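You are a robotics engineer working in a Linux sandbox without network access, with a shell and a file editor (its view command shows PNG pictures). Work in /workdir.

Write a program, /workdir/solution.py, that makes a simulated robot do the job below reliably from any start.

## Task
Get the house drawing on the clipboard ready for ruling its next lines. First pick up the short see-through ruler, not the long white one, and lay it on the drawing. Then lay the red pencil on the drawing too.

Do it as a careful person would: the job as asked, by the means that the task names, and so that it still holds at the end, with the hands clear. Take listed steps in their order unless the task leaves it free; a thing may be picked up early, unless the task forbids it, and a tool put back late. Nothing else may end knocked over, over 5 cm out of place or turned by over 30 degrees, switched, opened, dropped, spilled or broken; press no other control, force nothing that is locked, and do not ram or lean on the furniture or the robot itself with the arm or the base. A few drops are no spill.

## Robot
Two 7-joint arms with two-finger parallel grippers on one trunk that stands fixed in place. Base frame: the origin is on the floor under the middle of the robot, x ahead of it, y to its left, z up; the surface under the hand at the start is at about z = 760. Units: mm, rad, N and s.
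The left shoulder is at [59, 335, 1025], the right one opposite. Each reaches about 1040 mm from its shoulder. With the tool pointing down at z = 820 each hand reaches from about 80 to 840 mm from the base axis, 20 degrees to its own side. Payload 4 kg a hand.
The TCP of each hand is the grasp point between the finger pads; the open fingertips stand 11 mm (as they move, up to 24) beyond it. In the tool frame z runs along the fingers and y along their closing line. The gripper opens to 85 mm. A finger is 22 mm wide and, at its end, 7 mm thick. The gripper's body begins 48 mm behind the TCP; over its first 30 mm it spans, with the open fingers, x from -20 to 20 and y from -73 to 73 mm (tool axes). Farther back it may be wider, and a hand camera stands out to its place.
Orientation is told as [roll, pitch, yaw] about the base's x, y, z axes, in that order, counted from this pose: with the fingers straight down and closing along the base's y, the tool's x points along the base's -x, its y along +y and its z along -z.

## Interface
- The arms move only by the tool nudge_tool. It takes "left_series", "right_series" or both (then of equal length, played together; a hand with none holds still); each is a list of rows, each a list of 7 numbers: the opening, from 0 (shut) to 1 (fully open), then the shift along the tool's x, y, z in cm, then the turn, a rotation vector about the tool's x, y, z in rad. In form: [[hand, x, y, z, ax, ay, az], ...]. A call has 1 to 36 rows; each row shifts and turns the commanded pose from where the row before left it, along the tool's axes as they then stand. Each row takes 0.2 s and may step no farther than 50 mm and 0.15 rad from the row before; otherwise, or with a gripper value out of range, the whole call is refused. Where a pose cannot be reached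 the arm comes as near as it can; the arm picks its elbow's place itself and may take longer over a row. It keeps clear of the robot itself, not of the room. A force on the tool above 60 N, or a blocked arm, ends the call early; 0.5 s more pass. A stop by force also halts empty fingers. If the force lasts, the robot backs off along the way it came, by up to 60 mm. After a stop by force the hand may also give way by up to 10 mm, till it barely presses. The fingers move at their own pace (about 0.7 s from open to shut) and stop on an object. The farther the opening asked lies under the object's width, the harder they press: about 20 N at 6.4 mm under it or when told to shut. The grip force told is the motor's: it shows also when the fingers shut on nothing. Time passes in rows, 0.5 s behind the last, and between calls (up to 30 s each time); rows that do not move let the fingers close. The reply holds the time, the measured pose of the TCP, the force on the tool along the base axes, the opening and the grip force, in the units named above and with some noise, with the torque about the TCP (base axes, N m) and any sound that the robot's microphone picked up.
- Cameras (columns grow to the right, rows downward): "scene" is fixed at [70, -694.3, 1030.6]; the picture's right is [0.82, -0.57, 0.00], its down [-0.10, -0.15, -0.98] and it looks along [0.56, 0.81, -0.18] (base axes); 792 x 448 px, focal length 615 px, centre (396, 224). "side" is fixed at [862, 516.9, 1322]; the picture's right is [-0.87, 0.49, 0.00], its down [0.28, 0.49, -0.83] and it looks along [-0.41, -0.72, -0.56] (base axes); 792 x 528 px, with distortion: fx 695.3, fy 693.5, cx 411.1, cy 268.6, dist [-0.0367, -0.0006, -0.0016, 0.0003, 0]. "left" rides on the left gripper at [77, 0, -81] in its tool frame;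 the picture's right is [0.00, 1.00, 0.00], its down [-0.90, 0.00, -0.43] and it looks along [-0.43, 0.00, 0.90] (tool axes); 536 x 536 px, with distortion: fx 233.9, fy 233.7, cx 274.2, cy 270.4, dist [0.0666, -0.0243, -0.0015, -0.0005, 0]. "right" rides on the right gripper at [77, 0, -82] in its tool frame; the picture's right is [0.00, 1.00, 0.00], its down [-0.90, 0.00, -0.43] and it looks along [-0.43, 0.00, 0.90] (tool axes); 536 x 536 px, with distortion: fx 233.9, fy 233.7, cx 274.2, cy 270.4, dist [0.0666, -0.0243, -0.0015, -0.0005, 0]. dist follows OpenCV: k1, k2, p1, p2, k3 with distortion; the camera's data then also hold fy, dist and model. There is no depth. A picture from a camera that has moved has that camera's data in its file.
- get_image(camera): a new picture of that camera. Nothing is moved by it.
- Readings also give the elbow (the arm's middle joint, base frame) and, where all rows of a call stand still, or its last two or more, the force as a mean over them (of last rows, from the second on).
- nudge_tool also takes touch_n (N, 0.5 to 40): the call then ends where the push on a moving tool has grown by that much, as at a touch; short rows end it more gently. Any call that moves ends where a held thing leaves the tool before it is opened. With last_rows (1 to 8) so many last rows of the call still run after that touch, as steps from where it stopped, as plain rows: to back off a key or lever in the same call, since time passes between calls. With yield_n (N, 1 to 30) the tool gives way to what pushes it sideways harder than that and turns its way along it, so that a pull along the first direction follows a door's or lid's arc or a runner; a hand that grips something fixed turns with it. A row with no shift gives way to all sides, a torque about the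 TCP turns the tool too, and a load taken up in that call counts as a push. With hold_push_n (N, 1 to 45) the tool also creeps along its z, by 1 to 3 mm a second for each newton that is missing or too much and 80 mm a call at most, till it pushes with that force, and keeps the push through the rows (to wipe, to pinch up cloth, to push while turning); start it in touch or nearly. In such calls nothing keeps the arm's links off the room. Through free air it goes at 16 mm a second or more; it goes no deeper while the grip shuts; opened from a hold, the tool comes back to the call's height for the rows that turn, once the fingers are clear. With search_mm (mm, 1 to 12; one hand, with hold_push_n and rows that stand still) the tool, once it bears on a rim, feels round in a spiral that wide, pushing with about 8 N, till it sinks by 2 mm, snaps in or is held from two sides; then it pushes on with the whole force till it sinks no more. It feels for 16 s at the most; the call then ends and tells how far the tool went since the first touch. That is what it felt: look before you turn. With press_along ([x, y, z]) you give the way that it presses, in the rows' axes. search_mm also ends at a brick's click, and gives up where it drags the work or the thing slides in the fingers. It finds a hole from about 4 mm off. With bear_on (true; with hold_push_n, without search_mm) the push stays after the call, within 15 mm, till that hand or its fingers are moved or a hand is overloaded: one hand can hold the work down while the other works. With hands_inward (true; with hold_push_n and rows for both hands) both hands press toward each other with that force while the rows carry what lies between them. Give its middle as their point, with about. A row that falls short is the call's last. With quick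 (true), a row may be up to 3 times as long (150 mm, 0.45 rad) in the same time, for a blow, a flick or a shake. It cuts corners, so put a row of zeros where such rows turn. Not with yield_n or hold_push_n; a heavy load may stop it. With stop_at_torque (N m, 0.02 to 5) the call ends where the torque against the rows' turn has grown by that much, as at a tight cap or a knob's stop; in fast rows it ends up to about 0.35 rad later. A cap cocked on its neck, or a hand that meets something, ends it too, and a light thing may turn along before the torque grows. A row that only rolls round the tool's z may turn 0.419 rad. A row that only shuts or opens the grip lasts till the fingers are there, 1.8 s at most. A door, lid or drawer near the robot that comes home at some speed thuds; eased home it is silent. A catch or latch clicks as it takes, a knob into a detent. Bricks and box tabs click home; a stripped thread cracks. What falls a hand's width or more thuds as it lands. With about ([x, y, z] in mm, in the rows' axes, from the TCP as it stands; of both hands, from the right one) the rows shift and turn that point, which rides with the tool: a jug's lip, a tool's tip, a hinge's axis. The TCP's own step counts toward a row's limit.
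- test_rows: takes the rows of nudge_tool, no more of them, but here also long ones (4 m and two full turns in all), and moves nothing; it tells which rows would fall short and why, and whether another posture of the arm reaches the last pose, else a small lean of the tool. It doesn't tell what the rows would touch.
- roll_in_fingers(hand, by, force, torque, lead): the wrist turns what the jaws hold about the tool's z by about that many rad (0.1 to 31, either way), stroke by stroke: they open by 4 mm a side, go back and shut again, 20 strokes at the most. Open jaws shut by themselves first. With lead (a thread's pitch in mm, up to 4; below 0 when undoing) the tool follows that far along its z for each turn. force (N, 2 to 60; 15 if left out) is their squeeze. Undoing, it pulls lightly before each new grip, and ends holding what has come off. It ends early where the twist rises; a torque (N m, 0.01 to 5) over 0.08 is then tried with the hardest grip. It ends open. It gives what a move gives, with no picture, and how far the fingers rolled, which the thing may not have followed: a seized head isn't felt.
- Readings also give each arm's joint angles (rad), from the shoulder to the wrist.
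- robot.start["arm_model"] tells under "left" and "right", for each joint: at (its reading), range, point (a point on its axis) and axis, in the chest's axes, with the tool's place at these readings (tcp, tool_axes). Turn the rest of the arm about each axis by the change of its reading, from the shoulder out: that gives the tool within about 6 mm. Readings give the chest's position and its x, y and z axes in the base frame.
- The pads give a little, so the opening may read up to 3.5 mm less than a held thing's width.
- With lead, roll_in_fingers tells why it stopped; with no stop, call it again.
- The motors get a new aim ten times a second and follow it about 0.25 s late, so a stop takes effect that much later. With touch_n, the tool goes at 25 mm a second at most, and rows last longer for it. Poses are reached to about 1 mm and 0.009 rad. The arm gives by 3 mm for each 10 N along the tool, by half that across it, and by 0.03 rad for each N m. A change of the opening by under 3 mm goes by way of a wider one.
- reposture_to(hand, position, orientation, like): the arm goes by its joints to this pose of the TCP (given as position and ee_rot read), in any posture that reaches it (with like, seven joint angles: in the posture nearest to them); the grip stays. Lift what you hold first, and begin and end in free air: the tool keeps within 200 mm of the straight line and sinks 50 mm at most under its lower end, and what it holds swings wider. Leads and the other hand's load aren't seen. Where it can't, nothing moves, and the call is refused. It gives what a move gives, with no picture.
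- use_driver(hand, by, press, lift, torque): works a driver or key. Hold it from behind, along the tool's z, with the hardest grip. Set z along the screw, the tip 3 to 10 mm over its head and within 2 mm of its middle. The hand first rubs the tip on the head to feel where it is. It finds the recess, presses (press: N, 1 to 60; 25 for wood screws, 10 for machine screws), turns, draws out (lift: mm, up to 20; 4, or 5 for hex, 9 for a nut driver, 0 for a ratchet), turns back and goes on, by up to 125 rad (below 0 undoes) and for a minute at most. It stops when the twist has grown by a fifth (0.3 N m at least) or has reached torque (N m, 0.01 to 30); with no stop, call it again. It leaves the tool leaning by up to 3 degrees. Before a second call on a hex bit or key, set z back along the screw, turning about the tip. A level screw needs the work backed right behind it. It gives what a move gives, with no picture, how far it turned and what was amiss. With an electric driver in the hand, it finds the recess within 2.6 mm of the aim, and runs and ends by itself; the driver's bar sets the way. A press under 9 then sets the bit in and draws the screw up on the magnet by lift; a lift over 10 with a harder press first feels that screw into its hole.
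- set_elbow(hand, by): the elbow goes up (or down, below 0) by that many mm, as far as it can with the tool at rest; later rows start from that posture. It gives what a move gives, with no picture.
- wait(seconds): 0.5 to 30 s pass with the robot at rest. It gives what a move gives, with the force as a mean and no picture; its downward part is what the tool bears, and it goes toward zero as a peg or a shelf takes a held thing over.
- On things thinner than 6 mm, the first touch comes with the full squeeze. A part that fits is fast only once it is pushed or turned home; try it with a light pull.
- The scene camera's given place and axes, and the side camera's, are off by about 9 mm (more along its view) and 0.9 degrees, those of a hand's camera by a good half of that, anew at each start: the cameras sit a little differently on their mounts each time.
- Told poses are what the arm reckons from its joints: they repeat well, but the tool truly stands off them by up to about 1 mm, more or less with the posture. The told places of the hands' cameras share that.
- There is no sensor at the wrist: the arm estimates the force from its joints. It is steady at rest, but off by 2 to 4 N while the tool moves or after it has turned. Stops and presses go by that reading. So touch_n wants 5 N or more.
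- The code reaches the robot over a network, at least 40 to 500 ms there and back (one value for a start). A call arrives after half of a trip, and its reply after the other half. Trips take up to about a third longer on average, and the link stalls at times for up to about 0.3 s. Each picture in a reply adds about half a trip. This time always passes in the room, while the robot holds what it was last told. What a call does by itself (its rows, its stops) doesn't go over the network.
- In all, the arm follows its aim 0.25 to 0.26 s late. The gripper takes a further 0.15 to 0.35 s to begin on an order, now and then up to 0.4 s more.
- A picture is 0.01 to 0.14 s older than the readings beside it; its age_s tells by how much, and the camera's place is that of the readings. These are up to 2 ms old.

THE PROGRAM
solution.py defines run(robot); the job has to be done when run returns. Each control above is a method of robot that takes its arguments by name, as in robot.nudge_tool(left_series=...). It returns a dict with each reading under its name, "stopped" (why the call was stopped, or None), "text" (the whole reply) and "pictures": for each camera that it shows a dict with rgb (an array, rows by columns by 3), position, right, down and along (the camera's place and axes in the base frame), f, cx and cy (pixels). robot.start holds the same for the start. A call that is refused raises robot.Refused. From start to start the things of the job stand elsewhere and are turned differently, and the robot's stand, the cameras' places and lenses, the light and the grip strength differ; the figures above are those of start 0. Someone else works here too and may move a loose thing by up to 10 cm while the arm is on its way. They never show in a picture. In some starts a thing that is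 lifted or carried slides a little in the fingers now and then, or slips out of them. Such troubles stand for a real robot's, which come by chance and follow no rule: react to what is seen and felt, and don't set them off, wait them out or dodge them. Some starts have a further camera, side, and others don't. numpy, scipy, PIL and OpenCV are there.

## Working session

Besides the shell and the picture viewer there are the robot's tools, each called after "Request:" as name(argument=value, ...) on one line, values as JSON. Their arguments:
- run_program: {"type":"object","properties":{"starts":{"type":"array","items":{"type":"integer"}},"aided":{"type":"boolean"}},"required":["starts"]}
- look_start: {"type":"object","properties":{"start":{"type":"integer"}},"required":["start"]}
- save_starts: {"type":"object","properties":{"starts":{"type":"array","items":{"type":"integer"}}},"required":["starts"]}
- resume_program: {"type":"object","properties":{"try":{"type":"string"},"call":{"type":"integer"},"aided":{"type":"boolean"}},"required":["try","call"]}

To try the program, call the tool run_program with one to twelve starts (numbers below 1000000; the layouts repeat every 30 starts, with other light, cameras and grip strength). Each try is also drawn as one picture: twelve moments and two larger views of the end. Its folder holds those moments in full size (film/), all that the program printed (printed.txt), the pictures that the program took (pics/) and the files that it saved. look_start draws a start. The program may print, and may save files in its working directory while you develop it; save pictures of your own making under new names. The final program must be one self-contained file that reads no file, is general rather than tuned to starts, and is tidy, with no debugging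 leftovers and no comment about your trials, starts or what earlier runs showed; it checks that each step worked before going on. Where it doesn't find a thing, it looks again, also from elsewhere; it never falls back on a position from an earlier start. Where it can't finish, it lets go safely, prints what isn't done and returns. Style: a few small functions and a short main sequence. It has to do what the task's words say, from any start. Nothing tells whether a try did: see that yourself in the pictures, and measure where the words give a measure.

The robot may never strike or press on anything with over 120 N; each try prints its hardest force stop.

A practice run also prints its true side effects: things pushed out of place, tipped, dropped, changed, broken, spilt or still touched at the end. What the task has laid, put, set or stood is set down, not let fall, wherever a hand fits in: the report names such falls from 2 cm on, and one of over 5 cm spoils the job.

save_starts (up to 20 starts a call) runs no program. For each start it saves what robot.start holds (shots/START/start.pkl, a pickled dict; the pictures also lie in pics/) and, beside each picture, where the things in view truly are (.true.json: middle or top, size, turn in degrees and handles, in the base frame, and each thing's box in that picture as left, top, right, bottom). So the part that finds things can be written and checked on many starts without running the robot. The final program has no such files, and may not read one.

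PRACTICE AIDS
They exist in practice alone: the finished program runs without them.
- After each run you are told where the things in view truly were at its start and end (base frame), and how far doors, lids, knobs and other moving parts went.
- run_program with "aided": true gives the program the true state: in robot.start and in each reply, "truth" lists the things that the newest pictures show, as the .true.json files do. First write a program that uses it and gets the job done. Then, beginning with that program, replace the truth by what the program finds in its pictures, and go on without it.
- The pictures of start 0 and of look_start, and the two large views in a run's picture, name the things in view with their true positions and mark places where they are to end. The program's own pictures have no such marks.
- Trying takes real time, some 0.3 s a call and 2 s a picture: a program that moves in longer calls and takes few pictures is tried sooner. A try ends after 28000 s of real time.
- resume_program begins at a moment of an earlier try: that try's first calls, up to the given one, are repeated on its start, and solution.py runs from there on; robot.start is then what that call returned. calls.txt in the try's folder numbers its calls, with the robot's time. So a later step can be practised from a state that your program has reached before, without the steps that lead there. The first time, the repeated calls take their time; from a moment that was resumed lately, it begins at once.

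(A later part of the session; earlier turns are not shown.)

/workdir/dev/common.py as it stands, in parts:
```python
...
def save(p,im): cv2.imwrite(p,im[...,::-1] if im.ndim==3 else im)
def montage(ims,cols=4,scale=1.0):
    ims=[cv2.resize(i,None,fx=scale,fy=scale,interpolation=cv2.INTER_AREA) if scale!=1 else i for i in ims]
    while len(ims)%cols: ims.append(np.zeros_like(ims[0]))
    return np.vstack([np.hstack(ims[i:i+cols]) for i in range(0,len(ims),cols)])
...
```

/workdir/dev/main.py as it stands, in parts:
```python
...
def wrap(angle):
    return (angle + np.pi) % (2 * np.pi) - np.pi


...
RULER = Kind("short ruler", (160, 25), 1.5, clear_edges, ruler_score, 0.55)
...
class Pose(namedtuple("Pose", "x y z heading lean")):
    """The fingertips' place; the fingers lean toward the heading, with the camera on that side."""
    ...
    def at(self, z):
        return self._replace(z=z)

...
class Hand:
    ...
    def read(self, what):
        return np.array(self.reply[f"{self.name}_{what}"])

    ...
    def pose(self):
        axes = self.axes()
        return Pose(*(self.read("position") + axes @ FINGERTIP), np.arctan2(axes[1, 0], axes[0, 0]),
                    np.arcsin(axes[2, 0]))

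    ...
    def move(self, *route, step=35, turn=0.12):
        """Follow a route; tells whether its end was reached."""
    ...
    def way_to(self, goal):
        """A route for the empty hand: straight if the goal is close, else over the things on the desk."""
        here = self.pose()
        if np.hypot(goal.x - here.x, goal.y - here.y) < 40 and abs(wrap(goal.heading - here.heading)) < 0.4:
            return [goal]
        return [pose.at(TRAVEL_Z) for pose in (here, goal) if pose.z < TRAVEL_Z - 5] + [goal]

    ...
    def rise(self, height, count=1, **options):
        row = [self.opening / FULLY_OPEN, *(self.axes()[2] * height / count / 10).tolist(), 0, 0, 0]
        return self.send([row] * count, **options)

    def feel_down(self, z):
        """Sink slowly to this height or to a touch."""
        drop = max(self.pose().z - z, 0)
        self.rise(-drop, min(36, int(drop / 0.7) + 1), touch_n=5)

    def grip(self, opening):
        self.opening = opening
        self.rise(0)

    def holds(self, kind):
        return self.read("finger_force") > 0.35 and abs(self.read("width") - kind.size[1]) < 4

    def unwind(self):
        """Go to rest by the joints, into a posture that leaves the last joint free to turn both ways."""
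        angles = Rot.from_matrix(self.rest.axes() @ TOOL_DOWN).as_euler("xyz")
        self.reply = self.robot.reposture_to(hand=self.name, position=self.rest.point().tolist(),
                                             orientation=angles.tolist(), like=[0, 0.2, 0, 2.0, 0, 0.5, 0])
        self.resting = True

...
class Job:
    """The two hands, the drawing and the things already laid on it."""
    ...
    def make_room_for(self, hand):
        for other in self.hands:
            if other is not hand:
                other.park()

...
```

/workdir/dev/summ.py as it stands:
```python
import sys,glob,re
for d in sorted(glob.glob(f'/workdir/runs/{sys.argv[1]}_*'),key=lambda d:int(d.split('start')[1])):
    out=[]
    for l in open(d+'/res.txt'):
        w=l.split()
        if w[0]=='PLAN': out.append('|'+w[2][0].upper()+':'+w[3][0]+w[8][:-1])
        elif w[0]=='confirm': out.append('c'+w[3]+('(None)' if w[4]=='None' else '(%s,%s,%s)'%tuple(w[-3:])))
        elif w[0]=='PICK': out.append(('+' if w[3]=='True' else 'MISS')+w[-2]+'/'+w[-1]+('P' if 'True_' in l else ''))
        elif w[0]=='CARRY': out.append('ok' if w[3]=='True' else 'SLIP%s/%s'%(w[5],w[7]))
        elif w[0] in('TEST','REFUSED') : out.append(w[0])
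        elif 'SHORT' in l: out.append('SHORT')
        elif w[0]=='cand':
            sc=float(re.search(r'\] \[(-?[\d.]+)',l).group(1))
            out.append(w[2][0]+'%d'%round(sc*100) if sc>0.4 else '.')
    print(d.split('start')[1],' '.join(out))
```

Request:
run_program(starts=[3,8,14,19], aided=true)

```text
start 3: the program ran to its end; ended at 479 s after 258 calls; force stops 0; side effects: two B pencil was let fall 3 cm into its place; picture: runs/014_start3/film.png
truly, at the start (base frame, mm): short ruler middle [530.0, 39.0, 761.0], turned -45.0 degrees; house drawing middle [760.0, 0.0, 764.0], its own corners [[655.0, 148.0, 763.0], [655.0, -147.0, 776.0], [865.0, -149.0, 765.0], [865.0, 148.0, 763.0]], 100% lying open; two B pencil middle [508.0, -284.0, 764.0], turned -67.0 degrees; eraser middle [670.0, -440.0, 766.0], turned -20.0 degrees; wire clip middle [765.0, 138.0, 766.0], turned to 0.4 degrees (shut -1.0, open 75.0); hard pencil middle [700.0, -500.0, 764.0], turned -8.0 degrees; clipboard middle [764.0, 23.0, 764.0], turned -90.0 degrees; pencil pot middle [807.0, 307.0, 810.0], turned -90.0 degrees; soft pencil middle [695.0, -535.0, 764.0], turned 3.0 degrees; instrument drawer middle [547.0, 0.0, 659.0], slid to 0.0 (shut 0.0, open 320.0); scrap paper sheet middle [785.0, -256.0, 760.0], its own corners [[637.0, -149.0, 760.0], [635.0, -359.0, 760.0], [932.0, -362.0, 760.0], [934.0, -152.0, 760.0]], 100% lying open; pencil drawer middle [547.0, 407.0, 659.0], slid to 0.0 (shut 0.0, open 320.0)
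truly, at the end (base frame, mm): short ruler middle [765.0, -24.0, 764.0], turned -3.0 degrees; house drawing middle [761.0, 1.0, 764.0], its own corners [[656.0, 149.0, 763.0], [661.0, -141.0, 780.0], [867.0, -146.0, 765.0], [866.0, 151.0, 763.0]], 100% lying open; two B pencil middle [728.0, -71.0, 767.0], turned -4.0 degrees; eraser middle [670.0, -440.0, 766.0], turned -20.0 degrees; pencil drawer middle [547.0, 407.0, 659.0], slid to 0.0 (shut 0.0, open 320.0); hard pencil middle [700.0, -500.0, 764.0], turned -8.0 degrees; lamp head middle [700.0, 614.0, 1061.0], turned to 0.0 degrees (shut -25.0, open 20.0); soft pencil middle [695.0, -535.0, 764.0], turned 3.0 degrees; lamp switch middle [668.0, 607.0, 793.0], turned to 10.0 degrees (shut -10.0, open 10.0); pencil pot middle [807.0, 307.0, 810.0], turned -90.0 degrees; scrap paper sheet middle [785.0, -256.0, 760.0], its own corners [[637.0, -149.0, 760.0], [635.0, -359.0, 760.0], [932.0, -362.0, 760.0], [934.0, -152.0, 760.0]], 100% lying open
truly, parts that move: wire clip turns from -1 (shut) to 75 (open) degrees: 0.4 at the start, 0.4 to 0.4 on the way, 0.4 at the end; instrument drawer slides from 0 (shut) to 320 (open) mm: 0 at the start, 0 to 0 on the way, 0 at the end; pencil drawer slides from 0 (shut) to 320 (open) mm: 0 at the start, 0 to 0 on the way, 0 at the end; lamp head turns from -25 (shut) to 20 (open) degrees: 0 at the start, 0 to 0 on the way, 0 at the end; lamp switch turns from -10 (shut) to 10 (open) degrees: 10 at the start, 10 to 10 on the way, 10 at the end; ink pad lid turns from 0 (shut) to 172 (open) degrees: 172 at the start, 172 to 172 on the way, 172 at the end

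start 8: the program ran to its end; ended at 483 s after 264 calls; force stops 0; side effects: two B pencil was let fall 2 cm into its place; picture: runs/014_start8/film.png
truly, at the start (base frame, mm): short ruler middle [483.0, 318.0, 761.0], turned -91.0 degrees; house drawing middle [810.0, 0.0, 764.0], its own corners [[705.0, 148.0, 763.0], [705.0, -147.0, 776.0], [915.0, -148.0, 765.0], [915.0, 148.0, 763.0]], 100% lying open; two B pencil middle [486.0, -350.0, 764.0], turned -144.0 degrees; eraser middle [720.0, -440.0, 766.0], turned -20.0 degrees; wire clip middle [815.0, 138.0, 766.0], turned to 0.4 degrees (shut -1.0, open 75.0); scrap paper sheet middle [835.0, -256.0, 760.0], its own corners [[687.0, -149.0, 760.0], [685.0, -359.0, 760.0], [982.0, -362.0, 760.0], [984.0, -152.0, 760.0]], 100% lying open; clipboard middle [814.0, 23.0, 764.0], turned -90.0 degrees; hard pencil middle [750.0, -500.0, 764.0], turned -8.0 degrees; pencil pot middle [857.0, 307.0, 810.0], turned -90.0 degrees; soft pencil middle [745.0, -535.0, 764.0], turned 3.0 degrees
truly, at the end (base frame, mm): short ruler middle [814.0, 21.0, 764.0], turned 177.0 degrees; house drawing middle [811.0, 2.0, 764.0], its own corners [[706.0, 150.0, 763.0], [706.0, -146.0, 776.0], [916.0, -147.0, 765.0], [916.0, 150.0, 763.0]], 100% lying open; two B pencil middle [785.0, -52.0, 767.0], turned -178.0 degrees; eraser middle [720.0, -440.0, 766.0], turned -20.0 degrees; hard pencil middle [750.0, -500.0, 764.0], turned -8.0 degrees
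truly, parts that move: wire clip turns from -1 (shut) to 75 (open) degrees: 0.4 at the start, 0.4 to 0.4 on the way, 0.4 at the end; lamp switch turns from -10 (shut) to 10 (open) degrees: 10 at the start, 10 to 10 on the way, 10 at the end

start 14: the program ran to its end; ended at 282 s after 127 calls; force stops 0; side effects: none; picture: runs/014_start14/film.png
truly, at the start (base frame, mm): short ruler middle [615.0, 342.0, 761.0], turned -100.0 degrees; house drawing middle [760.0, 0.0, 764.0], its own corners [[655.0, 148.0, 763.0], [655.0, -147.0, 776.0], [865.0, -149.0, 765.0], [865.0, 148.0, 763.0]], 100% lying open; two B pencil middle [565.0, 85.0, 764.0], turned -90.0 degrees; lamp head middle [700.0, 614.0, 1061.0], turned to 0.0 degrees (shut -25.0, open 20.0); lamp switch middle [668.0, 607.0, 793.0], turned to 10.0 degrees (shut -10.0, open 10.0); clipboard middle [764.0, 23.0, 764.0], turned -90.0 degrees; drawing lamp middle [700.0, 635.0, 922.0], turned -90.0 degrees; scrap paper sheet middle [785.0, -256.0, 760.0], its own corners [[637.0, -149.0, 760.0], [635.0, -359.0, 760.0], [932.0, -362.0, 760.0], [934.0, -152.0, 760.0]], 100% lying open; pencil pot middle [807.0, 307.0, 810.0], turned -90.0 degrees; wire clip middle [765.0, 138.0, 766.0], turned to 0.4 degrees (shut -1.0, open 75.0); eraser middle [670.0, -440.0, 766.0], turned -20.0 degrees
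truly, at the end (base frame, mm): short ruler middle [708.0, 133.0, 768.0], turned -157.0 degrees; house drawing middle [760.0, 0.0, 764.0], its own corners [[655.0, 148.0, 763.0], [655.0, -147.0, 775.0], [865.0, -149.0, 765.0], [865.0, 148.0, 763.0]], 100% lying open; two B pencil middle [565.0, 85.0, 764.0], turned -90.0 degrees; eraser middle [670.0, -440.0, 766.0], turned -20.0 degrees; hard pencil middle [700.0, -500.0, 764.0], turned -8.0 degrees; lamp head middle [700.0, 614.0, 1061.0], turned to 0.0 degrees (shut -25.0, open 20.0); soft pencil middle [695.0, -535.0, 764.0], turned 3.0 degrees; lamp switch middle [668.0, 607.0, 793.0], turned to 10.0 degrees (shut -10.0, open 10.0); pencil pot middle [807.0, 307.0, 810.0], turned -90.0 degrees; scrap paper sheet middle [785.0, -256.0, 760.0], its own corners [[637.0, -149.0, 760.0], [635.0, -359.0, 760.0], [932.0, -362.0, 760.0], [934.0, -152.0, 760.0]], 100% lying open
truly, parts that move: lamp head turns from -25 (shut) to 20 (open) degrees: 0 at the start, 0 to 0 on the way, 0 at the end; lamp switch turns from -10 (shut) to 10 (open) degrees: 10 at the start, 10 to 10 on the way, 10 at the end; wire clip turns from -1 (shut) to 75 (open) degrees: 0.4 at the start, 0.4 to 0.4 on the way, 0.4 at the end; ink pad lid turns from 0 (shut) to 172 (open) degrees: 172 at the start, 172 to 172 on the way, 172 at the end
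Not done: laying the short ruler and the red pencil on the drawing (the short ruler is nowhere to be seen).

start 19: the program ran to its end; ended at 504 s after 243 calls; force stops 0; side effects: none; picture: runs/014_start19/film.png
truly, at the start (base frame, mm): short ruler middle [372.0, 90.0, 761.0], turned -89.0 degrees; house drawing middle [760.0, 0.0, 764.0], its own corners [[655.0, 148.0, 763.0], [655.0, -147.0, 776.0], [865.0, -149.0, 765.0], [865.0, 148.0, 763.0]], 100% lying open; two B pencil middle [400.0, -274.0, 764.0], turned 89.0 degrees; wire clip middle [765.0, 138.0, 766.0], turned to 0.4 degrees (shut -1.0, open 75.0); instrument drawer middle [547.0, 0.0, 659.0], slid to 0.0 (shut 0.0, open 320.0); clipboard middle [764.0, 23.0, 764.0], turned -90.0 degrees; pencil pot middle [807.0, 307.0, 810.0], turned -90.0 degrees; pencil drawer middle [547.0, 407.0, 659.0], slid to 0.0 (shut 0.0, open 320.0); eraser middle [670.0, -440.0, 766.0], turned -20.0 degrees; hard pencil middle [700.0, -500.0, 764.0], turned -8.0 degrees; soft pencil middle [695.0, -535.0, 764.0], turned 3.0 degrees; scrap paper sheet middle [785.0, -256.0, 760.0], its own corners [[637.0, -149.0, 760.0], [635.0, -359.0, 760.0], [932.0, -362.0, 760.0], [934.0, -152.0, 760.0]], 100% lying open
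truly, at the end (base frame, mm): short ruler middle [753.0, 22.0, 764.0], turned -6.0 degrees; house drawing middle [762.0, 1.0, 764.0], its own corners [[655.0, 148.0, 763.0], [659.0, -147.0, 776.0], [868.0, -146.0, 765.0], [865.0, 151.0, 763.0]], 100% lying open; two B pencil middle [723.0, -49.0, 767.0], turned 172.0 degrees; eraser middle [670.0, -440.0, 766.0], turned -20.0 degrees; pencil drawer middle [547.0, 407.0, 659.0], slid to 0.0 (shut 0.0, open 320.0); hard pencil middle [700.0, -500.0, 764.0], turned -8.0 degrees; lamp head middle [700.0, 614.0, 1061.0], turned to 0.0 degrees (shut -25.0, open 20.0); soft pencil middle [695.0, -535.0, 764.0], turned 3.0 degrees; lamp switch middle [668.0, 607.0, 793.0], turned to 10.0 degrees (shut -10.0, open 10.0); pencil pot middle [807.0, 307.0, 810.0], turned -90.0 degrees; scrap paper sheet middle [785.0, -256.0, 760.0], its own corners [[637.0, -149.0, 760.0], [635.0, -359.0, 760.0], [932.0, -362.0, 760.0], [934.0, -152.0, 760.0]], 100% lying open
truly, parts that move: wire clip turns from -1 (shut) to 75 (open) degrees: 0.4 at the start, 0.4 to 0.4 on the way, 0.4 at the end; instrument drawer slides from 0 (shut) to 320 (open) mm: 0 at the start, 0 to 0 on the way, 0 at the end; pencil drawer slides from 0 (shut) to 320 (open) mm: 0 at the start, 0 to 0 on the way, 0 at the end; lamp head turns from -25 (shut) to 20 (open) degrees: 0 at the start, 0 to 0 on the way, 0 at the end; lamp switch turns from -10 (shut) to 10 (open) degrees: 10 at the start, 10 to 10 on the way, 10 at the end; ink pad lid turns from 0 (shut) to 172 (open) degrees: 172 at the start, 172 to 172 on the way, 172 at the end
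```

```bash
cd /workdir/dev; python summ.py 014
```

```text
3 d97 r72 |R:l0.48 c0.98(-4.5,18.5,4.5) MISS22.9/0.0 r97 |R:l0.48 c0.97(0.0,-0.9,0.3) +23.9/0.8 SLIPforced/177 r80 |R:l0.48 c0.89(-0.0,-0.8,-0.3) +25.2/4.6 SLIPforced/129 r67 |R:l0.48 c0.56(0.7,-1.7,-0.2) +25.2/4.4 SLIPforced/81 r90 |R:l0.48 c0.89(0.5,-1.8,-1.0) MISS23.2/0.0P r84 |R:l0.6 c0.91(-0.2,-1.1,-0.5) MISS23.2/0.3P r87 |R:l0.38 c0.85(-0.5,-1.5,-0.5) MISS23.2/0.1P r84 |R:l0.48 c0.92(-0.1,-2.2,-0.0) +23.6/1.5P SLIPforced/23 r96 d93 r80 . . . . p88 |P:r0.48 c0.96(-3.6,-0.5,-0.5) +7.9/26.8 SLIPforced/166 p92 |P:r0.48 c0.93(-5.0,1.2,-0.0) +7.9/26.7 SLIPforced/120 p89 |P:r0.48 c0.92(-4.9,0.2,-0.0) +7.9/26.8P SLIPforced/53 p88 d90 r84 |R:l0.6 c0.85(-1.4,-1.4,0.2) +24.5/2.7P ok r65 d91 p90
8 d96 . r80 |R:l0.6 c0.99(-0.2,0.8,-0.0) MISS22.3/0.0 r98 |R:l0.48 c1.0(-0.3,0.8,-0.0) MISS22.0/0.0 r99 |R:r0.6 c0.98(0.5,0.7,0.2) +24.1/2.8 SLIPforced/200 r95 |R:l0.6 c0.98(0.5,0.0,-0.2) +24.1/3.2 SLIPforced/119 r54 r51 r62 |R:l0.6 c0.61(-1.3,1.9,-1.7) +24.5/2.7P SLIPforced/74 r88 |R:l0.6 c0.92(1.0,1.4,-0.0) +22.7/1.5P SLIPforced/41 r80 |R:l0.6 c0.94(0.1,2.3,-0.0) MISS20.5/1.1P r88 |R:l0.6 c0.89(-0.8,0.9,0.2) +22.7/1.0P ok r90 d96 r76 . . . . p89 |P:r0.48 c0.92(-1.4,0.2,0.7) +7.9/36.2 SLIPforced/194 p79 |P:r0.6 c0.73(-2.3,-0.6,-1.5) +7.9/35.5 SLIPforced/102 p80 |P:r0.6 c0.87(-1.9,-0.1,-0.0) +7.2/35.4P SLIPforced/62 p82 |P:r0.6 c0.86(-2.5,-0.0,0.5) +7.9/35.9P SLIPforced/34 p85 d90 r94 d91 p87
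14 d95 r77 |R:l0.48 c0.96(-0.9,0.4,-0.0) +23.9/1.0 SLIPforced/180 r72 |R:l0.48 c0.64(-2.6,-0.4,0.5) MISS22.8/0.2 r70 |R:l0.6 c0.67(-2.4,0.0,0.5) +24.4/3.2 SLIPforced/121 r42 . r44 . r48 . . . . . . . r47 . . . . .
19 d93 . . r99 |R:r0.48 c0.86(0.9,1.1,-0.5) MISS22.0/0.1 r88 |R:l0.48 c0.89(-0.1,-0.5,0.5) +24.0/1.6 SLIPforced/175 r87 |R:l0.48 c0.91(2.2,-0.7,0.2) +25.2/3.2 SLIPforced/101 r86 |R:l0.48 c0.94(0.8,-0.6,-0.3) +23.2/1.0P SLIPforced/67 r92 |R:l0.48 c0.9(0.6,-0.6,-0.2) MISS22.8/0.0P r94 |R:l0.6 c0.96(0.5,-0.4,-0.8) +23.6/1.3P SLIPforced/31 r82 |R:l0.48 c0.84(1.0,-0.2,0.3) +23.2/0.7P ok r99 d92 r96 . . . . p87 |P:r0.48 c0.95(-3.3,-0.3,1.0) +8.0/20.0 SLIPforced/180 p89 |P:r0.48 c0.89(-4.0,0.1,0.7) +8.0/20.0 SLIPforced/117 p89 |P:r0.48 c0.87(-3.7,0.7,-0.5) +8.0/19.5P SLIPforced/83 p84 |P:r0.48 c0.87(-3.8,0.6,0.5) +8.0/19.7P SLIPforced/43 p87 d91 r97 d90 p89
```

```bash
cd /workdir/runs; grep -v cand 014_start8/res.txt | sed -n '15,23p;35,43p' | cut -c5-120; grep -v cand 014_start19/res.txt | sed -n '17,32p' | grep -v 'w 8[45]' | cut -c5-120; cd ../dev; python - <<'E'
from common import *
ims=[]
for n,k in ((3,-1),(8,-1),(19,-1)):
    f=sorted(glob.glob(f'../runs/014_start{n}/pics/*.png'))[k]; ims.append(cv2.resize(cv2.imread(f)[60:330,100:440,::-1],None,fx=1.6,fy=1.6))
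save('m0.png',montage(ims,3))
E
```

```text
 15 pic ([483.0, 318.0, 761.0], -91.0, 0) ([486.0, -350.0, 764.0], -144.0, 0)
nfirm short ruler 0.99 (484,318) 89 err -0.2 0.8 -0.0
 16 l 4 t 37.9 [483.9, 319.2, 780.3] Fz -2.7 w 33.5 0.0 q7 -2.356  
 17 l 2 t 38.8 [484.1, 317.9, 769.9] Fz -1.9 w 33.5 0.1 q7 -2.368  
 18 l 23 t 42.9 [484.5, 317.8, 760.0] Fz 0.6 w 33.5 0.0 q7 -2.379 stopped in row 17 (left hand): the force 
 19 l 1 t 43.6 [484.5, 317.8, 760.0] Fz 2.7 w 33.5 0.0 q7 -2.381  
 20 l 1 t 45.4 [484.4, 317.2, 761.6] Fz -1.6 w 23.8 0.0 q7 -2.381 stopped in row 1 (left hand): the held t 
 21 l 1 t 46.9 [484.5, 317.3, 761.6] Fz -1.3 w 22.3 0.0 q7 -2.381  
 short ruler False {'on_paper': np.False_} 22.3 0.0
nfirm short ruler 1.0 (487,318) 89 err -0.3 0.8 -0.0
 33 l 4 t 68.5 [486.5, 318.5, 780.3] Fz -1.3 w 33.1 0.2 q7 -2.208  
 34 l 2 t 69.5 [487.7, 318.0, 769.2] Fz -0.1 w 33.1 0.0 q7 -2.22  
 35 l 22 t 73.6 [487.4, 318.1, 760.0] Fz 1.0 w 33.1 0.1 q7 -2.229 stopped in row 18 (left hand): the force 
 36 l 1 t 74.3 [487.4, 318.1, 760.0] Fz 2.8 w 33.1 0.2 q7 -2.229  
 37 l 1 t 75.5 [487.1, 317.7, 760.4] Fz 4.9 w 23.0 0.0 q7 -2.229  
 38 l 1 t 77.0 [488.1, 317.8, 760.5] Fz 5.7 w 22.0 0.0 q7 -2.231  
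 short ruler False {'on_paper': np.False_} 22.0 0.0
 39 l 1 t 77.7 [488.0, 317.8, 760.5] Fz 3.9 w 22.0 0.0 q7 -2.229  
nfirm short ruler 0.86 (373,89) 90 err 0.9 1.1 -0.5
 17 r 4 t 47.4 [373.3, 89.4, 780.4] Fz 2.1 w 33.6 0.1 q7 1.012  
 18 r 2 t 48.6 [373.0, 89.4, 769.1] Fz 2.6 w 33.6 0.1 q7 1.018  
 19 r 22 t 53.2 [373.5, 89.0, 760.1] Fz -1.1 w 33.6 0.0 q7 1.019 stopped in row 19 (right hand): the forc 
 20 r 1 t 54.1 [373.5, 89.3, 760.1] Fz 1.2 w 33.6 0.3 q7 1.021  
 21 r 1 t 56.4 [373.8, 88.0, 761.9] Fz -0.6 w 23.2 0.3 q7 1.019 stopped in row 1 (right hand): the held  
 22 r 1 t 58.0 [374.1, 88.4, 762.1] Fz -1.4 w 22.0 0.1 q7 1.019  
 short ruler False {'on_paper': np.False_} 22.0 0.1
 23 r 1 t 59.0 [374.2, 88.4, 763.0] Fz -1.9 w 22.0 0.1 q7 1.019  
 24 r 1 t 60.4 [374.3, 88.5, 763.0] Fz -1.8 w 33.2 0.0 q7 1.019  
 25 r 6 t 62.3 [373.6, 88.7, 813.4] Fz -1.7 w 33.2 0.1 q7 0.984  
 29 pic ([371.0, 90.0, 761.0], -90.0, 0) ([400.0, -274.0, 764.0], 89.0, 0)
```

View /workdir/dev/m0.png

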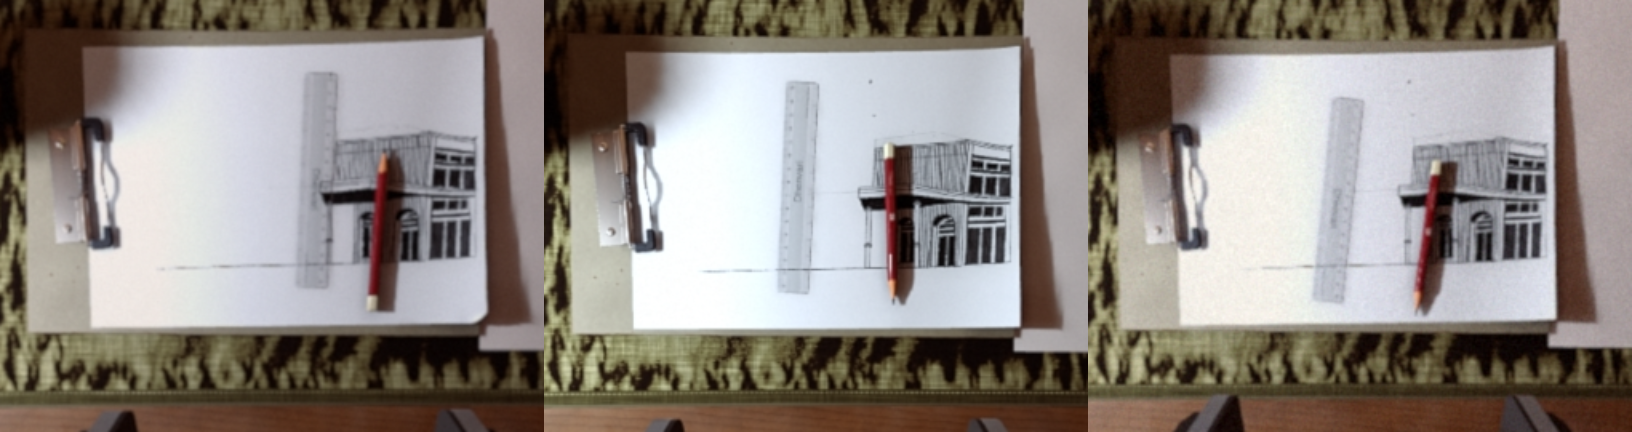

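```bash
cd /workdir/dev; cat > exp.py <<'E'
def run(robot):
    out = open('res.txt', 'w')
    rng = np.random.default_rng(int(abs(robot.start['left_position'][0]) * 10))
    job = Job(robot)
    for h in job.hands: h.unwind()
    T = {t['name']: t for t in robot.start['truth']}
    def tr(h):
        T.update({t['name']: t for t in robot.get_image(camera=h.name)['truth']})
        t = T['short ruler']; a = np.radians(t['yaw'])
        if np.cos(a) < 0: a += np.pi
        return np.array(t['centre'][:2]), wrap(a)
    home = np.array([T['house drawing']['centre'][0] - 280, 130.])
    hand = job.hands[0]
    for i in range(70):
        if i == 36: hand = job.hands[1]
        job.make_room_for(hand)
        w, up, gape, lean = rng.choice([22.9, 23.3, 23.7, 24.1]), rng.choice([-1, -0.3, 0.4]), rng.choice([33, 29]), rng.choice([0.3, 0.45, 0.6])
        xy, a = tr(hand); g = Pose(*xy, 760, a, lean)
        hand.opening = gape
        if not hand.move(*hand.way_to(g.at(775)), g.at(764)):
            print('unreached', file=out, flush=True); continue
        hand.feel_down(754); z0 = hand.pose().z; hand.rise(up); hand.grip(w)
        st = 0; w1, f1, stop = hand.read('width'), hand.read('finger_force'), bool(hand.reply['stopped'])
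        if hand.holds(RULER):
            st = 1; hand.move(g.at(772), step=3)
            if hand.holds(RULER):
                st = 2; hand.move(Pose(*(home + (0, 20 * (-1) ** i)), 772, 0.15 * (-1) ** i, lean), step=15)
                if hand.holds(RULER): st = 3
        print(hand.side, w, up, gape, lean, round(z0, 1), w1, f1, int(stop), st, hand.read('finger_force'), file=out, flush=True)
        hand.move(hand.pose().at(763)); hand.grip(33); hand.rise(12, 2)
E
cat main.py exp.py > ../solution.py
```

```text
(no output)
```

Request:
run_program(starts=[8,4,19,6,3], aided=true)

```text
start 8: the program ran to its end; ended at 825 s after 716 calls; force stops 0; side effects: none; picture: runs/015_start8/film.png
truly, at the start (base frame, mm): short ruler middle [483.0, 318.0, 761.0], turned -91.0 degrees; house drawing middle [810.0, 0.0, 764.0], its own corners [[705.0, 148.0, 763.0], [705.0, -147.0, 776.0], [915.0, -148.0, 765.0], [915.0, 148.0, 763.0]], 100% lying open; two B pencil middle [486.0, -350.0, 764.0], turned -144.0 degrees; eraser middle [720.0, -440.0, 766.0], turned -20.0 degrees; wire clip middle [815.0, 138.0, 766.0], turned to 0.4 degrees (shut -1.0, open 75.0); scrap paper sheet middle [835.0, -256.0, 760.0], its own corners [[687.0, -149.0, 760.0], [685.0, -359.0, 760.0], [982.0, -362.0, 760.0], [984.0, -152.0, 760.0]], 100% lying open; clipboard middle [814.0, 23.0, 764.0], turned -90.0 degrees; hard pencil middle [750.0, -500.0, 764.0], turned -8.0 degrees; pencil pot middle [857.0, 307.0, 810.0], turned -90.0 degrees; soft pencil middle [745.0, -535.0, 764.0], turned 3.0 degrees
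truly, at the end (base frame, mm): short ruler middle [529.0, 150.0, 761.0], turned -171.0 degrees; house drawing middle [810.0, 0.0, 764.0], its own corners [[705.0, 148.0, 763.0], [705.0, -147.0, 776.0], [915.0, -148.0, 765.0], [915.0, 148.0, 763.0]], 100% lying open; two B pencil middle [486.0, -350.0, 764.0], turned -144.0 degrees; wire clip middle [815.0, 138.0, 766.0], turned to 0.4 degrees (shut -1.0, open 75.0); clipboard middle [814.0, 23.0, 764.0], turned -90.0 degrees; pencil pot middle [857.0, 307.0, 810.0], turned -90.0 degrees
truly, parts that move: wire clip turns from -1 (shut) to 75 (open) degrees: 0.4 at the start, 0.4 to 0.4 on the way, 0.4 at the end; lamp switch turns from -10 (shut) to 10 (open) degrees: 10 at the start, 10 to 10 on the way, 10 at the end

start 4: the program ran to its end; ended at 859 s after 711 calls; force stops 0; side effects: none; picture: runs/015_start4/film.png
truly, at the start (base frame, mm): short ruler middle [432.0, 221.0, 761.0], turned -112.0 degrees; house drawing middle [810.0, -50.0, 764.0], its own corners [[705.0, 98.0, 763.0], [705.0, -197.0, 776.0], [915.0, -199.0, 765.0], [915.0, 98.0, 763.0]], 100% lying open; two B pencil middle [617.0, -284.0, 764.0], turned -42.0 degrees; wire clip middle [815.0, 88.0, 766.0], turned to 0.4 degrees (shut -1.0, open 75.0); instrument drawer middle [597.0, -50.0, 659.0], slid to 0.0 (shut 0.0, open 320.0); pencil drawer middle [597.0, 357.0, 659.0], slid to 0.0 (shut 0.0, open 320.0); pencil pot middle [857.0, 257.0, 810.0], turned -90.0 degrees; clipboard middle [814.0, -27.0, 764.0], turned -90.0 degrees; eraser middle [720.0, -490.0, 766.0], turned -20.0 degrees; eraser drawer middle [597.0, -457.0, 659.0], slid to 0.0 (shut 0.0, open 320.0)
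truly, at the end (base frame, mm): short ruler middle [531.0, 150.0, 761.0], turned -172.0 degrees; house drawing middle [810.0, -50.0, 764.0], its own corners [[705.0, 98.0, 763.0], [705.0, -197.0, 776.0], [915.0, -199.0, 765.0], [915.0, 98.0, 763.0]], 100% lying open; two B pencil middle [617.0, -284.0, 764.0], turned -42.0 degrees; instrument drawer middle [597.0, -50.0, 659.0], slid to 0.0 (shut 0.0, open 320.0); pencil drawer middle [597.0, 357.0, 659.0], slid to 0.0 (shut 0.0, open 320.0); wire clip middle [815.0, 88.0, 766.0], turned to 0.4 degrees (shut -1.0, open 75.0); clipboard middle [814.0, -27.0, 764.0], turned -90.0 degrees; pencil pot middle [857.0, 257.0, 810.0], turned -90.0 degrees; lamp head middle [750.0, 564.0, 1061.0], turned to 0.0 degrees (shut -25.0, open 20.0); lamp switch middle [718.0, 557.0, 793.0], turned to 10.0 degrees (shut -10.0, open 10.0)
truly, parts that move: wire clip turns from -1 (shut) to 75 (open) degrees: 0.4 at the start, 0.4 to 0.4 on the way, 0.4 at the end; instrument drawer slides from 0 (shut) to 320 (open) mm: 0 at the start, 0 to 0 on the way, 0 at the end; pencil drawer slides from 0 (shut) to 320 (open) mm: 0 at the start, 0 to 0 on the way, 0 at the end; eraser drawer slides from 0 (shut) to 320 (open) mm: 0 at the start, 0 to 0 on the way, 0 at the end; lamp head turns from -25 (shut) to 20 (open) degrees: 0 at the start, 0 to 0 on the way, 0 at the end; lamp switch turns from -10 (shut) to 10 (open) degrees: 10 at the start, 10 to 10 on the way, 10 at the end

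start 19: the program ran to its end; ended at 990 s after 722 calls; force stops 0; side effects: none; picture: runs/015_start19/film.png
truly, at the start (base frame, mm): short ruler middle [372.0, 90.0, 761.0], turned -89.0 degrees; house drawing middle [760.0, 0.0, 764.0], its own corners [[655.0, 148.0, 763.0], [655.0, -147.0, 776.0], [865.0, -149.0, 765.0], [865.0, 148.0, 763.0]], 100% lying open; two B pencil middle [400.0, -274.0, 764.0], turned 89.0 degrees; wire clip middle [765.0, 138.0, 766.0], turned to 0.4 degrees (shut -1.0, open 75.0); instrument drawer middle [547.0, 0.0, 659.0], slid to 0.0 (shut 0.0, open 320.0); clipboard middle [764.0, 23.0, 764.0], turned -90.0 degrees; pencil pot middle [807.0, 307.0, 810.0], turned -90.0 degrees; pencil drawer middle [547.0, 407.0, 659.0], slid to 0.0 (shut 0.0, open 320.0); eraser middle [670.0, -440.0, 766.0], turned -20.0 degrees; hard pencil middle [700.0, -500.0, 764.0], turned -8.0 degrees; soft pencil middle [695.0, -535.0, 764.0], turned 3.0 degrees; scrap paper sheet middle [785.0, -256.0, 760.0], its own corners [[637.0, -149.0, 760.0], [635.0, -359.0, 760.0], [932.0, -362.0, 760.0], [934.0, -152.0, 760.0]], 100% lying open
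truly, at the end (base frame, mm): short ruler middle [481.0, 111.0, 761.0], turned -8.0 degrees; house drawing middle [760.0, 0.0, 764.0], its own corners [[655.0, 148.0, 763.0], [655.0, -147.0, 776.0], [865.0, -149.0, 765.0], [865.0, 148.0, 763.0]], 100% lying open; two B pencil middle [400.0, -274.0, 764.0], turned 89.0 degrees; instrument drawer middle [547.0, 0.0, 659.0], slid to 0.0 (shut 0.0, open 320.0); wire clip middle [765.0, 138.0, 766.0], turned to 0.4 degrees (shut -1.0, open 75.0); clipboard middle [764.0, 23.0, 764.0], turned -90.0 degrees; pencil drawer middle [547.0, 407.0, 659.0], slid to 0.0 (shut 0.0, open 320.0); pencil pot middle [807.0, 307.0, 810.0], turned -90.0 degrees; lamp head middle [700.0, 614.0, 1061.0], turned to 0.0 degrees (shut -25.0, open 20.0); lamp switch middle [668.0, 607.0, 793.0], turned to 10.0 degrees (shut -10.0, open 10.0)
truly, parts that move: wire clip turns from -1 (shut) to 75 (open) degrees: 0.4 at the start, 0.4 to 0.4 on the way, 0.4 at the end; instrument drawer slides from 0 (shut) to 320 (open) mm: 0 at the start, 0 to 0 on the way, 0 at the end; pencil drawer slides from 0 (shut) to 320 (open) mm: 0 at the start, 0 to 0 on the way, 0 at the end; lamp head turns from -25 (shut) to 20 (open) degrees: 0 at the start, 0 to 0 on the way, 0 at the end; lamp switch turns from -10 (shut) to 10 (open) degrees: 10 at the start, 10 to 10 on the way, 10 at the end

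start 6: the program ran to its end; ended at 863 s after 716 calls; force stops 0; side effects: none; picture: runs/015_start6/film.png
truly, at the start (base frame, mm): short ruler middle [579.0, 325.0, 761.0], turned 73.0 degrees; house drawing middle [760.0, 0.0, 764.0], its own corners [[655.0, 148.0, 763.0], [655.0, -147.0, 776.0], [865.0, -149.0, 765.0], [865.0, 148.0, 763.0]], 100% lying open; two B pencil middle [399.0, -348.0, 764.0], turned -128.0 degrees; eraser middle [670.0, -440.0, 766.0], turned -20.0 degrees; scrap paper sheet middle [785.0, -256.0, 760.0], its own corners [[637.0, -149.0, 760.0], [635.0, -359.0, 760.0], [932.0, -362.0, 760.0], [934.0, -152.0, 760.0]], 100% lying open; hard pencil middle [700.0, -500.0, 764.0], turned -8.0 degrees; eraser drawer middle [547.0, -407.0, 659.0], slid to 0.0 (shut 0.0, open 320.0); soft pencil middle [695.0, -535.0, 764.0], turned 3.0 degrees; colour pencil middle [900.0, -400.0, 764.0], turned -2.0 degrees; colour pencil middle [890.0, -435.0, 764.0], turned 1.0 degrees; instrument drawer middle [547.0, 0.0, 659.0], slid to 0.0 (shut 0.0, open 320.0); clipboard middle [764.0, 23.0, 764.0], turned -90.0 degrees; wire clip middle [765.0, 138.0, 766.0], turned to 0.4 degrees (shut -1.0, open 75.0)
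truly, at the end (base frame, mm): short ruler middle [480.0, 110.0, 761.0], turned -9.0 degrees; house drawing middle [760.0, 0.0, 764.0], its own corners [[655.0, 148.0, 763.0], [655.0, -147.0, 776.0], [865.0, -149.0, 765.0], [865.0, 148.0, 763.0]], 100% lying open; two B pencil middle [399.0, -348.0, 764.0], turned -128.0 degrees; instrument drawer middle [547.0, 0.0, 659.0], slid to 0.0 (shut 0.0, open 320.0); wire clip middle [765.0, 138.0, 766.0], turned to 0.4 degrees (shut -1.0, open 75.0); clipboard middle [764.0, 23.0, 764.0], turned -90.0 degrees; pencil pot middle [807.0, 307.0, 810.0], turned -90.0 degrees
truly, parts that move: eraser drawer slides from 0 (shut) to 320 (open) mm: 0 at the start, 0 to 0 on the way, 0 at the end; instrument drawer slides from 0 (shut) to 320 (open) mm: 0 at the start, 0 to 0 on the way, 0 at the end; wire clip turns from -1 (shut) to 75 (open) degrees: 0.4 at the start, 0.4 to 0.4 on the way, 0.4 at the end; lamp switch turns from -10 (shut) to 10 (open) degrees: 10 at the start, 10 to 10 on the way, 10 at the end

start 3: the program ran to its end; ended at 857 s after 722 calls; force stops 0; side effects: none; picture: runs/015_start3/film.png
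truly, at the start (base frame, mm): short ruler middle [530.0, 39.0, 761.0], turned -45.0 degrees; house drawing middle [760.0, 0.0, 764.0], its own corners [[655.0, 148.0, 763.0], [655.0, -147.0, 776.0], [865.0, -149.0, 765.0], [865.0, 148.0, 763.0]], 100% lying open; two B pencil middle [508.0, -284.0, 764.0], turned -67.0 degrees; eraser middle [670.0, -440.0, 766.0], turned -20.0 degrees; wire clip middle [765.0, 138.0, 766.0], turned to 0.4 degrees (shut -1.0, open 75.0); hard pencil middle [700.0, -500.0, 764.0], turned -8.0 degrees; clipboard middle [764.0, 23.0, 764.0], turned -90.0 degrees; pencil pot middle [807.0, 307.0, 810.0], turned -90.0 degrees; soft pencil middle [695.0, -535.0, 764.0], turned 3.0 degrees; instrument drawer middle [547.0, 0.0, 659.0], slid to 0.0 (shut 0.0, open 320.0); scrap paper sheet middle [785.0, -256.0, 760.0], its own corners [[637.0, -149.0, 760.0], [635.0, -359.0, 760.0], [932.0, -362.0, 760.0], [934.0, -152.0, 760.0]], 100% lying open; pencil drawer middle [547.0, 407.0, 659.0], slid to 0.0 (shut 0.0, open 320.0)
truly, at the end (base frame, mm): short ruler middle [481.0, 109.0, 761.0], turned -9.0 degrees; house drawing middle [760.0, 0.0, 764.0], its own corners [[655.0, 148.0, 763.0], [655.0, -147.0, 776.0], [865.0, -149.0, 765.0], [865.0, 148.0, 763.0]], 100% lying open; two B pencil middle [508.0, -284.0, 764.0], turned -67.0 degrees; instrument drawer middle [547.0, 0.0, 659.0], slid to 0.0 (shut 0.0, open 320.0); wire clip middle [765.0, 138.0, 766.0], turned to 0.4 degrees (shut -1.0, open 75.0); clipboard middle [764.0, 23.0, 764.0], turned -90.0 degrees; pencil drawer middle [547.0, 407.0, 659.0], slid to 0.0 (shut 0.0, open 320.0); pencil pot middle [807.0, 307.0, 810.0], turned -90.0 degrees; lamp head middle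 [700.0, 614.0, 1061.0], turned to 0.0 degrees (shut -25.0, open 20.0); lamp switch middle [668.0, 607.0, 793.0], turned to 10.0 degrees (shut -10.0, open 10.0)
truly, parts that move: wire clip turns from -1 (shut) to 75 (open) degrees: 0.4 at the start, 0.4 to 0.4 on the way, 0.4 at the end; instrument drawer slides from 0 (shut) to 320 (open) mm: 0 at the start, 0 to 0 on the way, 0 at the end; pencil drawer slides from 0 (shut) to 320 (open) mm: 0 at the start, 0 to 0 on the way, 0 at the end; lamp head turns from -25 (shut) to 20 (open) degrees: 0 at the start, 0 to 0 on the way, 0 at the end; lamp switch turns from -10 (shut) to 10 (open) degrees: 10 at the start, 10 to 10 on the way, 10 at the end
```

```bash
cd /workdir/dev; cat > st.py <<'E'
import glob,numpy as np,sys
R=[]
for f in glob.glob(f'../runs/{sys.argv[1]}_*/res.txt'):
    n=int(f.split('start')[1].split('/')[0])
    R+=[[n,*map(float,l.split())] for l in open(f) if l[0]!='u']
R=np.array(R); print(len(R))
for c,name in enumerate(['start','side','w','up','gape','lean']):
    print(name,*['%g:%s F%.1f'%(v,np.bincount(R[R[:,c]==v,10].astype(int),minlength=4),np.median(R[(R[:,c]==v)&(R[:,10]==3),11])) for v in np.unique(R[:,c])])
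for w in np.unique(R[:,2]): print(w,*['%d/%d'%((R[m,10]==3).sum(),m.sum()) for u in np.unique(R[:,3]) for m in [(R[:,2]==w)&(R[:,3]==u)]])
E
python st.py 015
```

```text
350
start 3:[19 16  2 33] F1.7 4:[26 15  2 27] F1.3 6:[21 20  2 27] F1.4 8:[23 16  1 30] F1.6 19:[19 16  5 30] F1.5
side -1:[52 37  4 77] F1.5 1:[56 46  8 70] F1.7
w 22.9:[17  6  0 53] F1.9 23.3:[19 16  6 51] F1.5 23.7:[25 29  4 27] F1.1 24.1:[47 32  2 16] F1.1
up -1:[28 35  0 47] F1.7 -0.3:[28 29  7 60] F1.5 0.4:[52 19  5 40] F1.4
gape 29:[66 40  5 59] F1.5 33:[42 43  7 88] F1.6
lean 0.3:[43 37  4 46] F1.4 0.45:[41 28  4 47] F1.6 0.6:[24 18  4 54] F1.6
22.9 12/25 24/28 17/23
23.3 17/33 22/35 12/24
23.7 10/17 11/35 6/33
24.1 8/35 3/26 5/36
```

```bash
cd /workdir/dev; python - <<'E'
s=open('exp.py').read()
s=s.replace("[22.9, 23.3, 23.7, 24.1]","[21.8, 22.2, 22.6, 23.0]").replace("[-1, -0.3, 0.4]","[-0.5, -0.1, 0.3]").replace("[33, 29]","[33, 37]").replace("[0.3, 0.45, 0.6]","[0.45, 0.6, 0.75]")
s=s.replace("range(70)","range(130)").replace("i == 36","i == 66")
s=s.replace("st = 1; hand.move(g.at(772), step=3)","st = 1\n            if lift == 0: hand.move(g.at(772), step=3)\n            elif lift == 1: hand.rise(12, 1)\n            else: hand.rise(12, 16)")
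s=s.replace("        xy, a = tr(hand)","        lift = rng.integers(3)\n        xy, a = tr(hand)").replace("print(hand.side,","print(lift,")
open('exp.py','w').write(s)
E
cat main.py exp.py > ../solution.py
```

```text
(no output)
```

Request:
run_program(starts=[8,4,19], aided=true)

```text
start 8: the program ran to its end; ended at 1582 s after 1346 calls; force stops 0; side effects: none; picture: runs/016_start8/film.png
truly, at the start (base frame, mm): short ruler middle [483.0, 318.0, 761.0], turned -91.0 degrees; house drawing middle [810.0, 0.0, 764.0], its own corners [[705.0, 148.0, 763.0], [705.0, -147.0, 776.0], [915.0, -148.0, 765.0], [915.0, 148.0, 763.0]], 100% lying open; two B pencil middle [486.0, -350.0, 764.0], turned -144.0 degrees; eraser middle [720.0, -440.0, 766.0], turned -20.0 degrees; wire clip middle [815.0, 138.0, 766.0], turned to 0.4 degrees (shut -1.0, open 75.0); scrap paper sheet middle [835.0, -256.0, 760.0], its own corners [[687.0, -149.0, 760.0], [685.0, -359.0, 760.0], [982.0, -362.0, 760.0], [984.0, -152.0, 760.0]], 100% lying open; clipboard middle [814.0, 23.0, 764.0], turned -90.0 degrees; hard pencil middle [750.0, -500.0, 764.0], turned -8.0 degrees; pencil pot middle [857.0, 307.0, 810.0], turned -90.0 degrees; soft pencil middle [745.0, -535.0, 764.0], turned 3.0 degrees
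truly, at the end (base frame, mm): short ruler middle [530.0, 109.0, 761.0], turned 171.0 degrees; house drawing middle [810.0, 0.0, 764.0], its own corners [[705.0, 148.0, 763.0], [705.0, -147.0, 776.0], [915.0, -148.0, 765.0], [915.0, 148.0, 763.0]], 100% lying open; two B pencil middle [486.0, -350.0, 764.0], turned -144.0 degrees; wire clip middle [815.0, 138.0, 766.0], turned to 0.4 degrees (shut -1.0, open 75.0); clipboard middle [814.0, 23.0, 764.0], turned -90.0 degrees; pencil pot middle [857.0, 307.0, 810.0], turned -90.0 degrees
truly, parts that move: wire clip turns from -1 (shut) to 75 (open) degrees: 0.4 at the start, 0.4 to 0.4 on the way, 0.4 at the end; lamp switch turns from -10 (shut) to 10 (open) degrees: 10 at the start, 10 to 10 on the way, 10 at the end

start 4: the program ran to its end; ended at 1683 s after 1375 calls; force stops 0; side effects: none; picture: runs/016_start4/film.png
truly, at the start (base frame, mm): short ruler middle [432.0, 221.0, 761.0], turned -112.0 degrees; house drawing middle [810.0, -50.0, 764.0], its own corners [[705.0, 98.0, 763.0], [705.0, -197.0, 776.0], [915.0, -199.0, 765.0], [915.0, 98.0, 763.0]], 100% lying open; two B pencil middle [617.0, -284.0, 764.0], turned -42.0 degrees; wire clip middle [815.0, 88.0, 766.0], turned to 0.4 degrees (shut -1.0, open 75.0); instrument drawer middle [597.0, -50.0, 659.0], slid to 0.0 (shut 0.0, open 320.0); pencil drawer middle [597.0, 357.0, 659.0], slid to 0.0 (shut 0.0, open 320.0); pencil pot middle [857.0, 257.0, 810.0], turned -90.0 degrees; clipboard middle [814.0, -27.0, 764.0], turned -90.0 degrees; eraser middle [720.0, -490.0, 766.0], turned -20.0 degrees; eraser drawer middle [597.0, -457.0, 659.0], slid to 0.0 (shut 0.0, open 320.0)
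truly, at the end (base frame, mm): short ruler middle [530.0, 146.0, 761.0], turned -172.0 degrees; house drawing middle [810.0, -50.0, 764.0], its own corners [[705.0, 98.0, 763.0], [705.0, -197.0, 776.0], [915.0, -199.0, 765.0], [915.0, 98.0, 763.0]], 100% lying open; two B pencil middle [617.0, -284.0, 764.0], turned -42.0 degrees; instrument drawer middle [597.0, -50.0, 659.0], slid to 0.0 (shut 0.0, open 320.0); pencil drawer middle [597.0, 357.0, 659.0], slid to 0.0 (shut 0.0, open 320.0); wire clip middle [815.0, 88.0, 766.0], turned to 0.4 degrees (shut -1.0, open 75.0); clipboard middle [814.0, -27.0, 764.0], turned -90.0 degrees; pencil pot middle [857.0, 257.0, 810.0], turned -90.0 degrees; lamp head middle [750.0, 564.0, 1061.0], turned to 0.0 degrees (shut -25.0, open 20.0); lamp switch middle [718.0, 557.0, 793.0], turned to 10.0 degrees (shut -10.0, open 10.0)
truly, parts that move: wire clip turns from -1 (shut) to 75 (open) degrees: 0.4 at the start, 0.4 to 0.4 on the way, 0.4 at the end; instrument drawer slides from 0 (shut) to 320 (open) mm: 0 at the start, 0 to 0 on the way, 0 at the end; pencil drawer slides from 0 (shut) to 320 (open) mm: 0 at the start, 0 to 0 on the way, 0 at the end; eraser drawer slides from 0 (shut) to 320 (open) mm: 0 at the start, 0 to 0 on the way, 0 at the end; lamp head turns from -25 (shut) to 20 (open) degrees: 0 at the start, 0 to 0 on the way, 0 at the end; lamp switch turns from -10 (shut) to 10 (open) degrees: 10 at the start, 10 to 10 on the way, 10 at the end

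start 19: the program ran to its end; ended at 1968 s after 1380 calls; force stops 0; side effects: none; picture: runs/016_start19/film.png
truly, at the start (base frame, mm): short ruler middle [372.0, 90.0, 761.0], turned -89.0 degrees; house drawing middle [760.0, 0.0, 764.0], its own corners [[655.0, 148.0, 763.0], [655.0, -147.0, 776.0], [865.0, -149.0, 765.0], [865.0, 148.0, 763.0]], 100% lying open; two B pencil middle [400.0, -274.0, 764.0], turned 89.0 degrees; wire clip middle [765.0, 138.0, 766.0], turned to 0.4 degrees (shut -1.0, open 75.0); instrument drawer middle [547.0, 0.0, 659.0], slid to 0.0 (shut 0.0, open 320.0); clipboard middle [764.0, 23.0, 764.0], turned -90.0 degrees; pencil pot middle [807.0, 307.0, 810.0], turned -90.0 degrees; pencil drawer middle [547.0, 407.0, 659.0], slid to 0.0 (shut 0.0, open 320.0); eraser middle [670.0, -440.0, 766.0], turned -20.0 degrees; hard pencil middle [700.0, -500.0, 764.0], turned -8.0 degrees; soft pencil middle [695.0, -535.0, 764.0], turned 3.0 degrees; scrap paper sheet middle [785.0, -256.0, 760.0], its own corners [[637.0, -149.0, 760.0], [635.0, -359.0, 760.0], [932.0, -362.0, 760.0], [934.0, -152.0, 760.0]], 100% lying open
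truly, at the end (base frame, mm): short ruler middle [480.0, 110.0, 761.0], turned -8.0 degrees; house drawing middle [760.0, 0.0, 764.0], its own corners [[655.0, 148.0, 763.0], [655.0, -147.0, 776.0], [865.0, -149.0, 765.0], [865.0, 148.0, 763.0]], 100% lying open; two B pencil middle [400.0, -274.0, 764.0], turned 89.0 degrees; instrument drawer middle [547.0, 0.0, 659.0], slid to 0.0 (shut 0.0, open 320.0); wire clip middle [765.0, 138.0, 766.0], turned to 0.4 degrees (shut -1.0, open 75.0); clipboard middle [764.0, 23.0, 764.0], turned -90.0 degrees; pencil drawer middle [547.0, 407.0, 659.0], slid to 0.0 (shut 0.0, open 320.0); pencil pot middle [807.0, 307.0, 810.0], turned -90.0 degrees; lamp head middle [700.0, 614.0, 1061.0], turned to 0.0 degrees (shut -25.0, open 20.0); lamp switch middle [668.0, 607.0, 793.0], turned to 10.0 degrees (shut -10.0, open 10.0)
truly, parts that move: wire clip turns from -1 (shut) to 75 (open) degrees: 0.4 at the start, 0.4 to 0.4 on the way, 0.4 at the end; instrument drawer slides from 0 (shut) to 320 (open) mm: 0 at the start, 0 to 0 on the way, 0 at the end; pencil drawer slides from 0 (shut) to 320 (open) mm: 0 at the start, 0 to 0 on the way, 0 at the end; lamp head turns from -25 (shut) to 20 (open) degrees: 0 at the start, 0 to 0 on the way, 0 at the end; lamp switch turns from -10 (shut) to 10 (open) degrees: 10 at the start, 10 to 10 on the way, 10 at the end
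```

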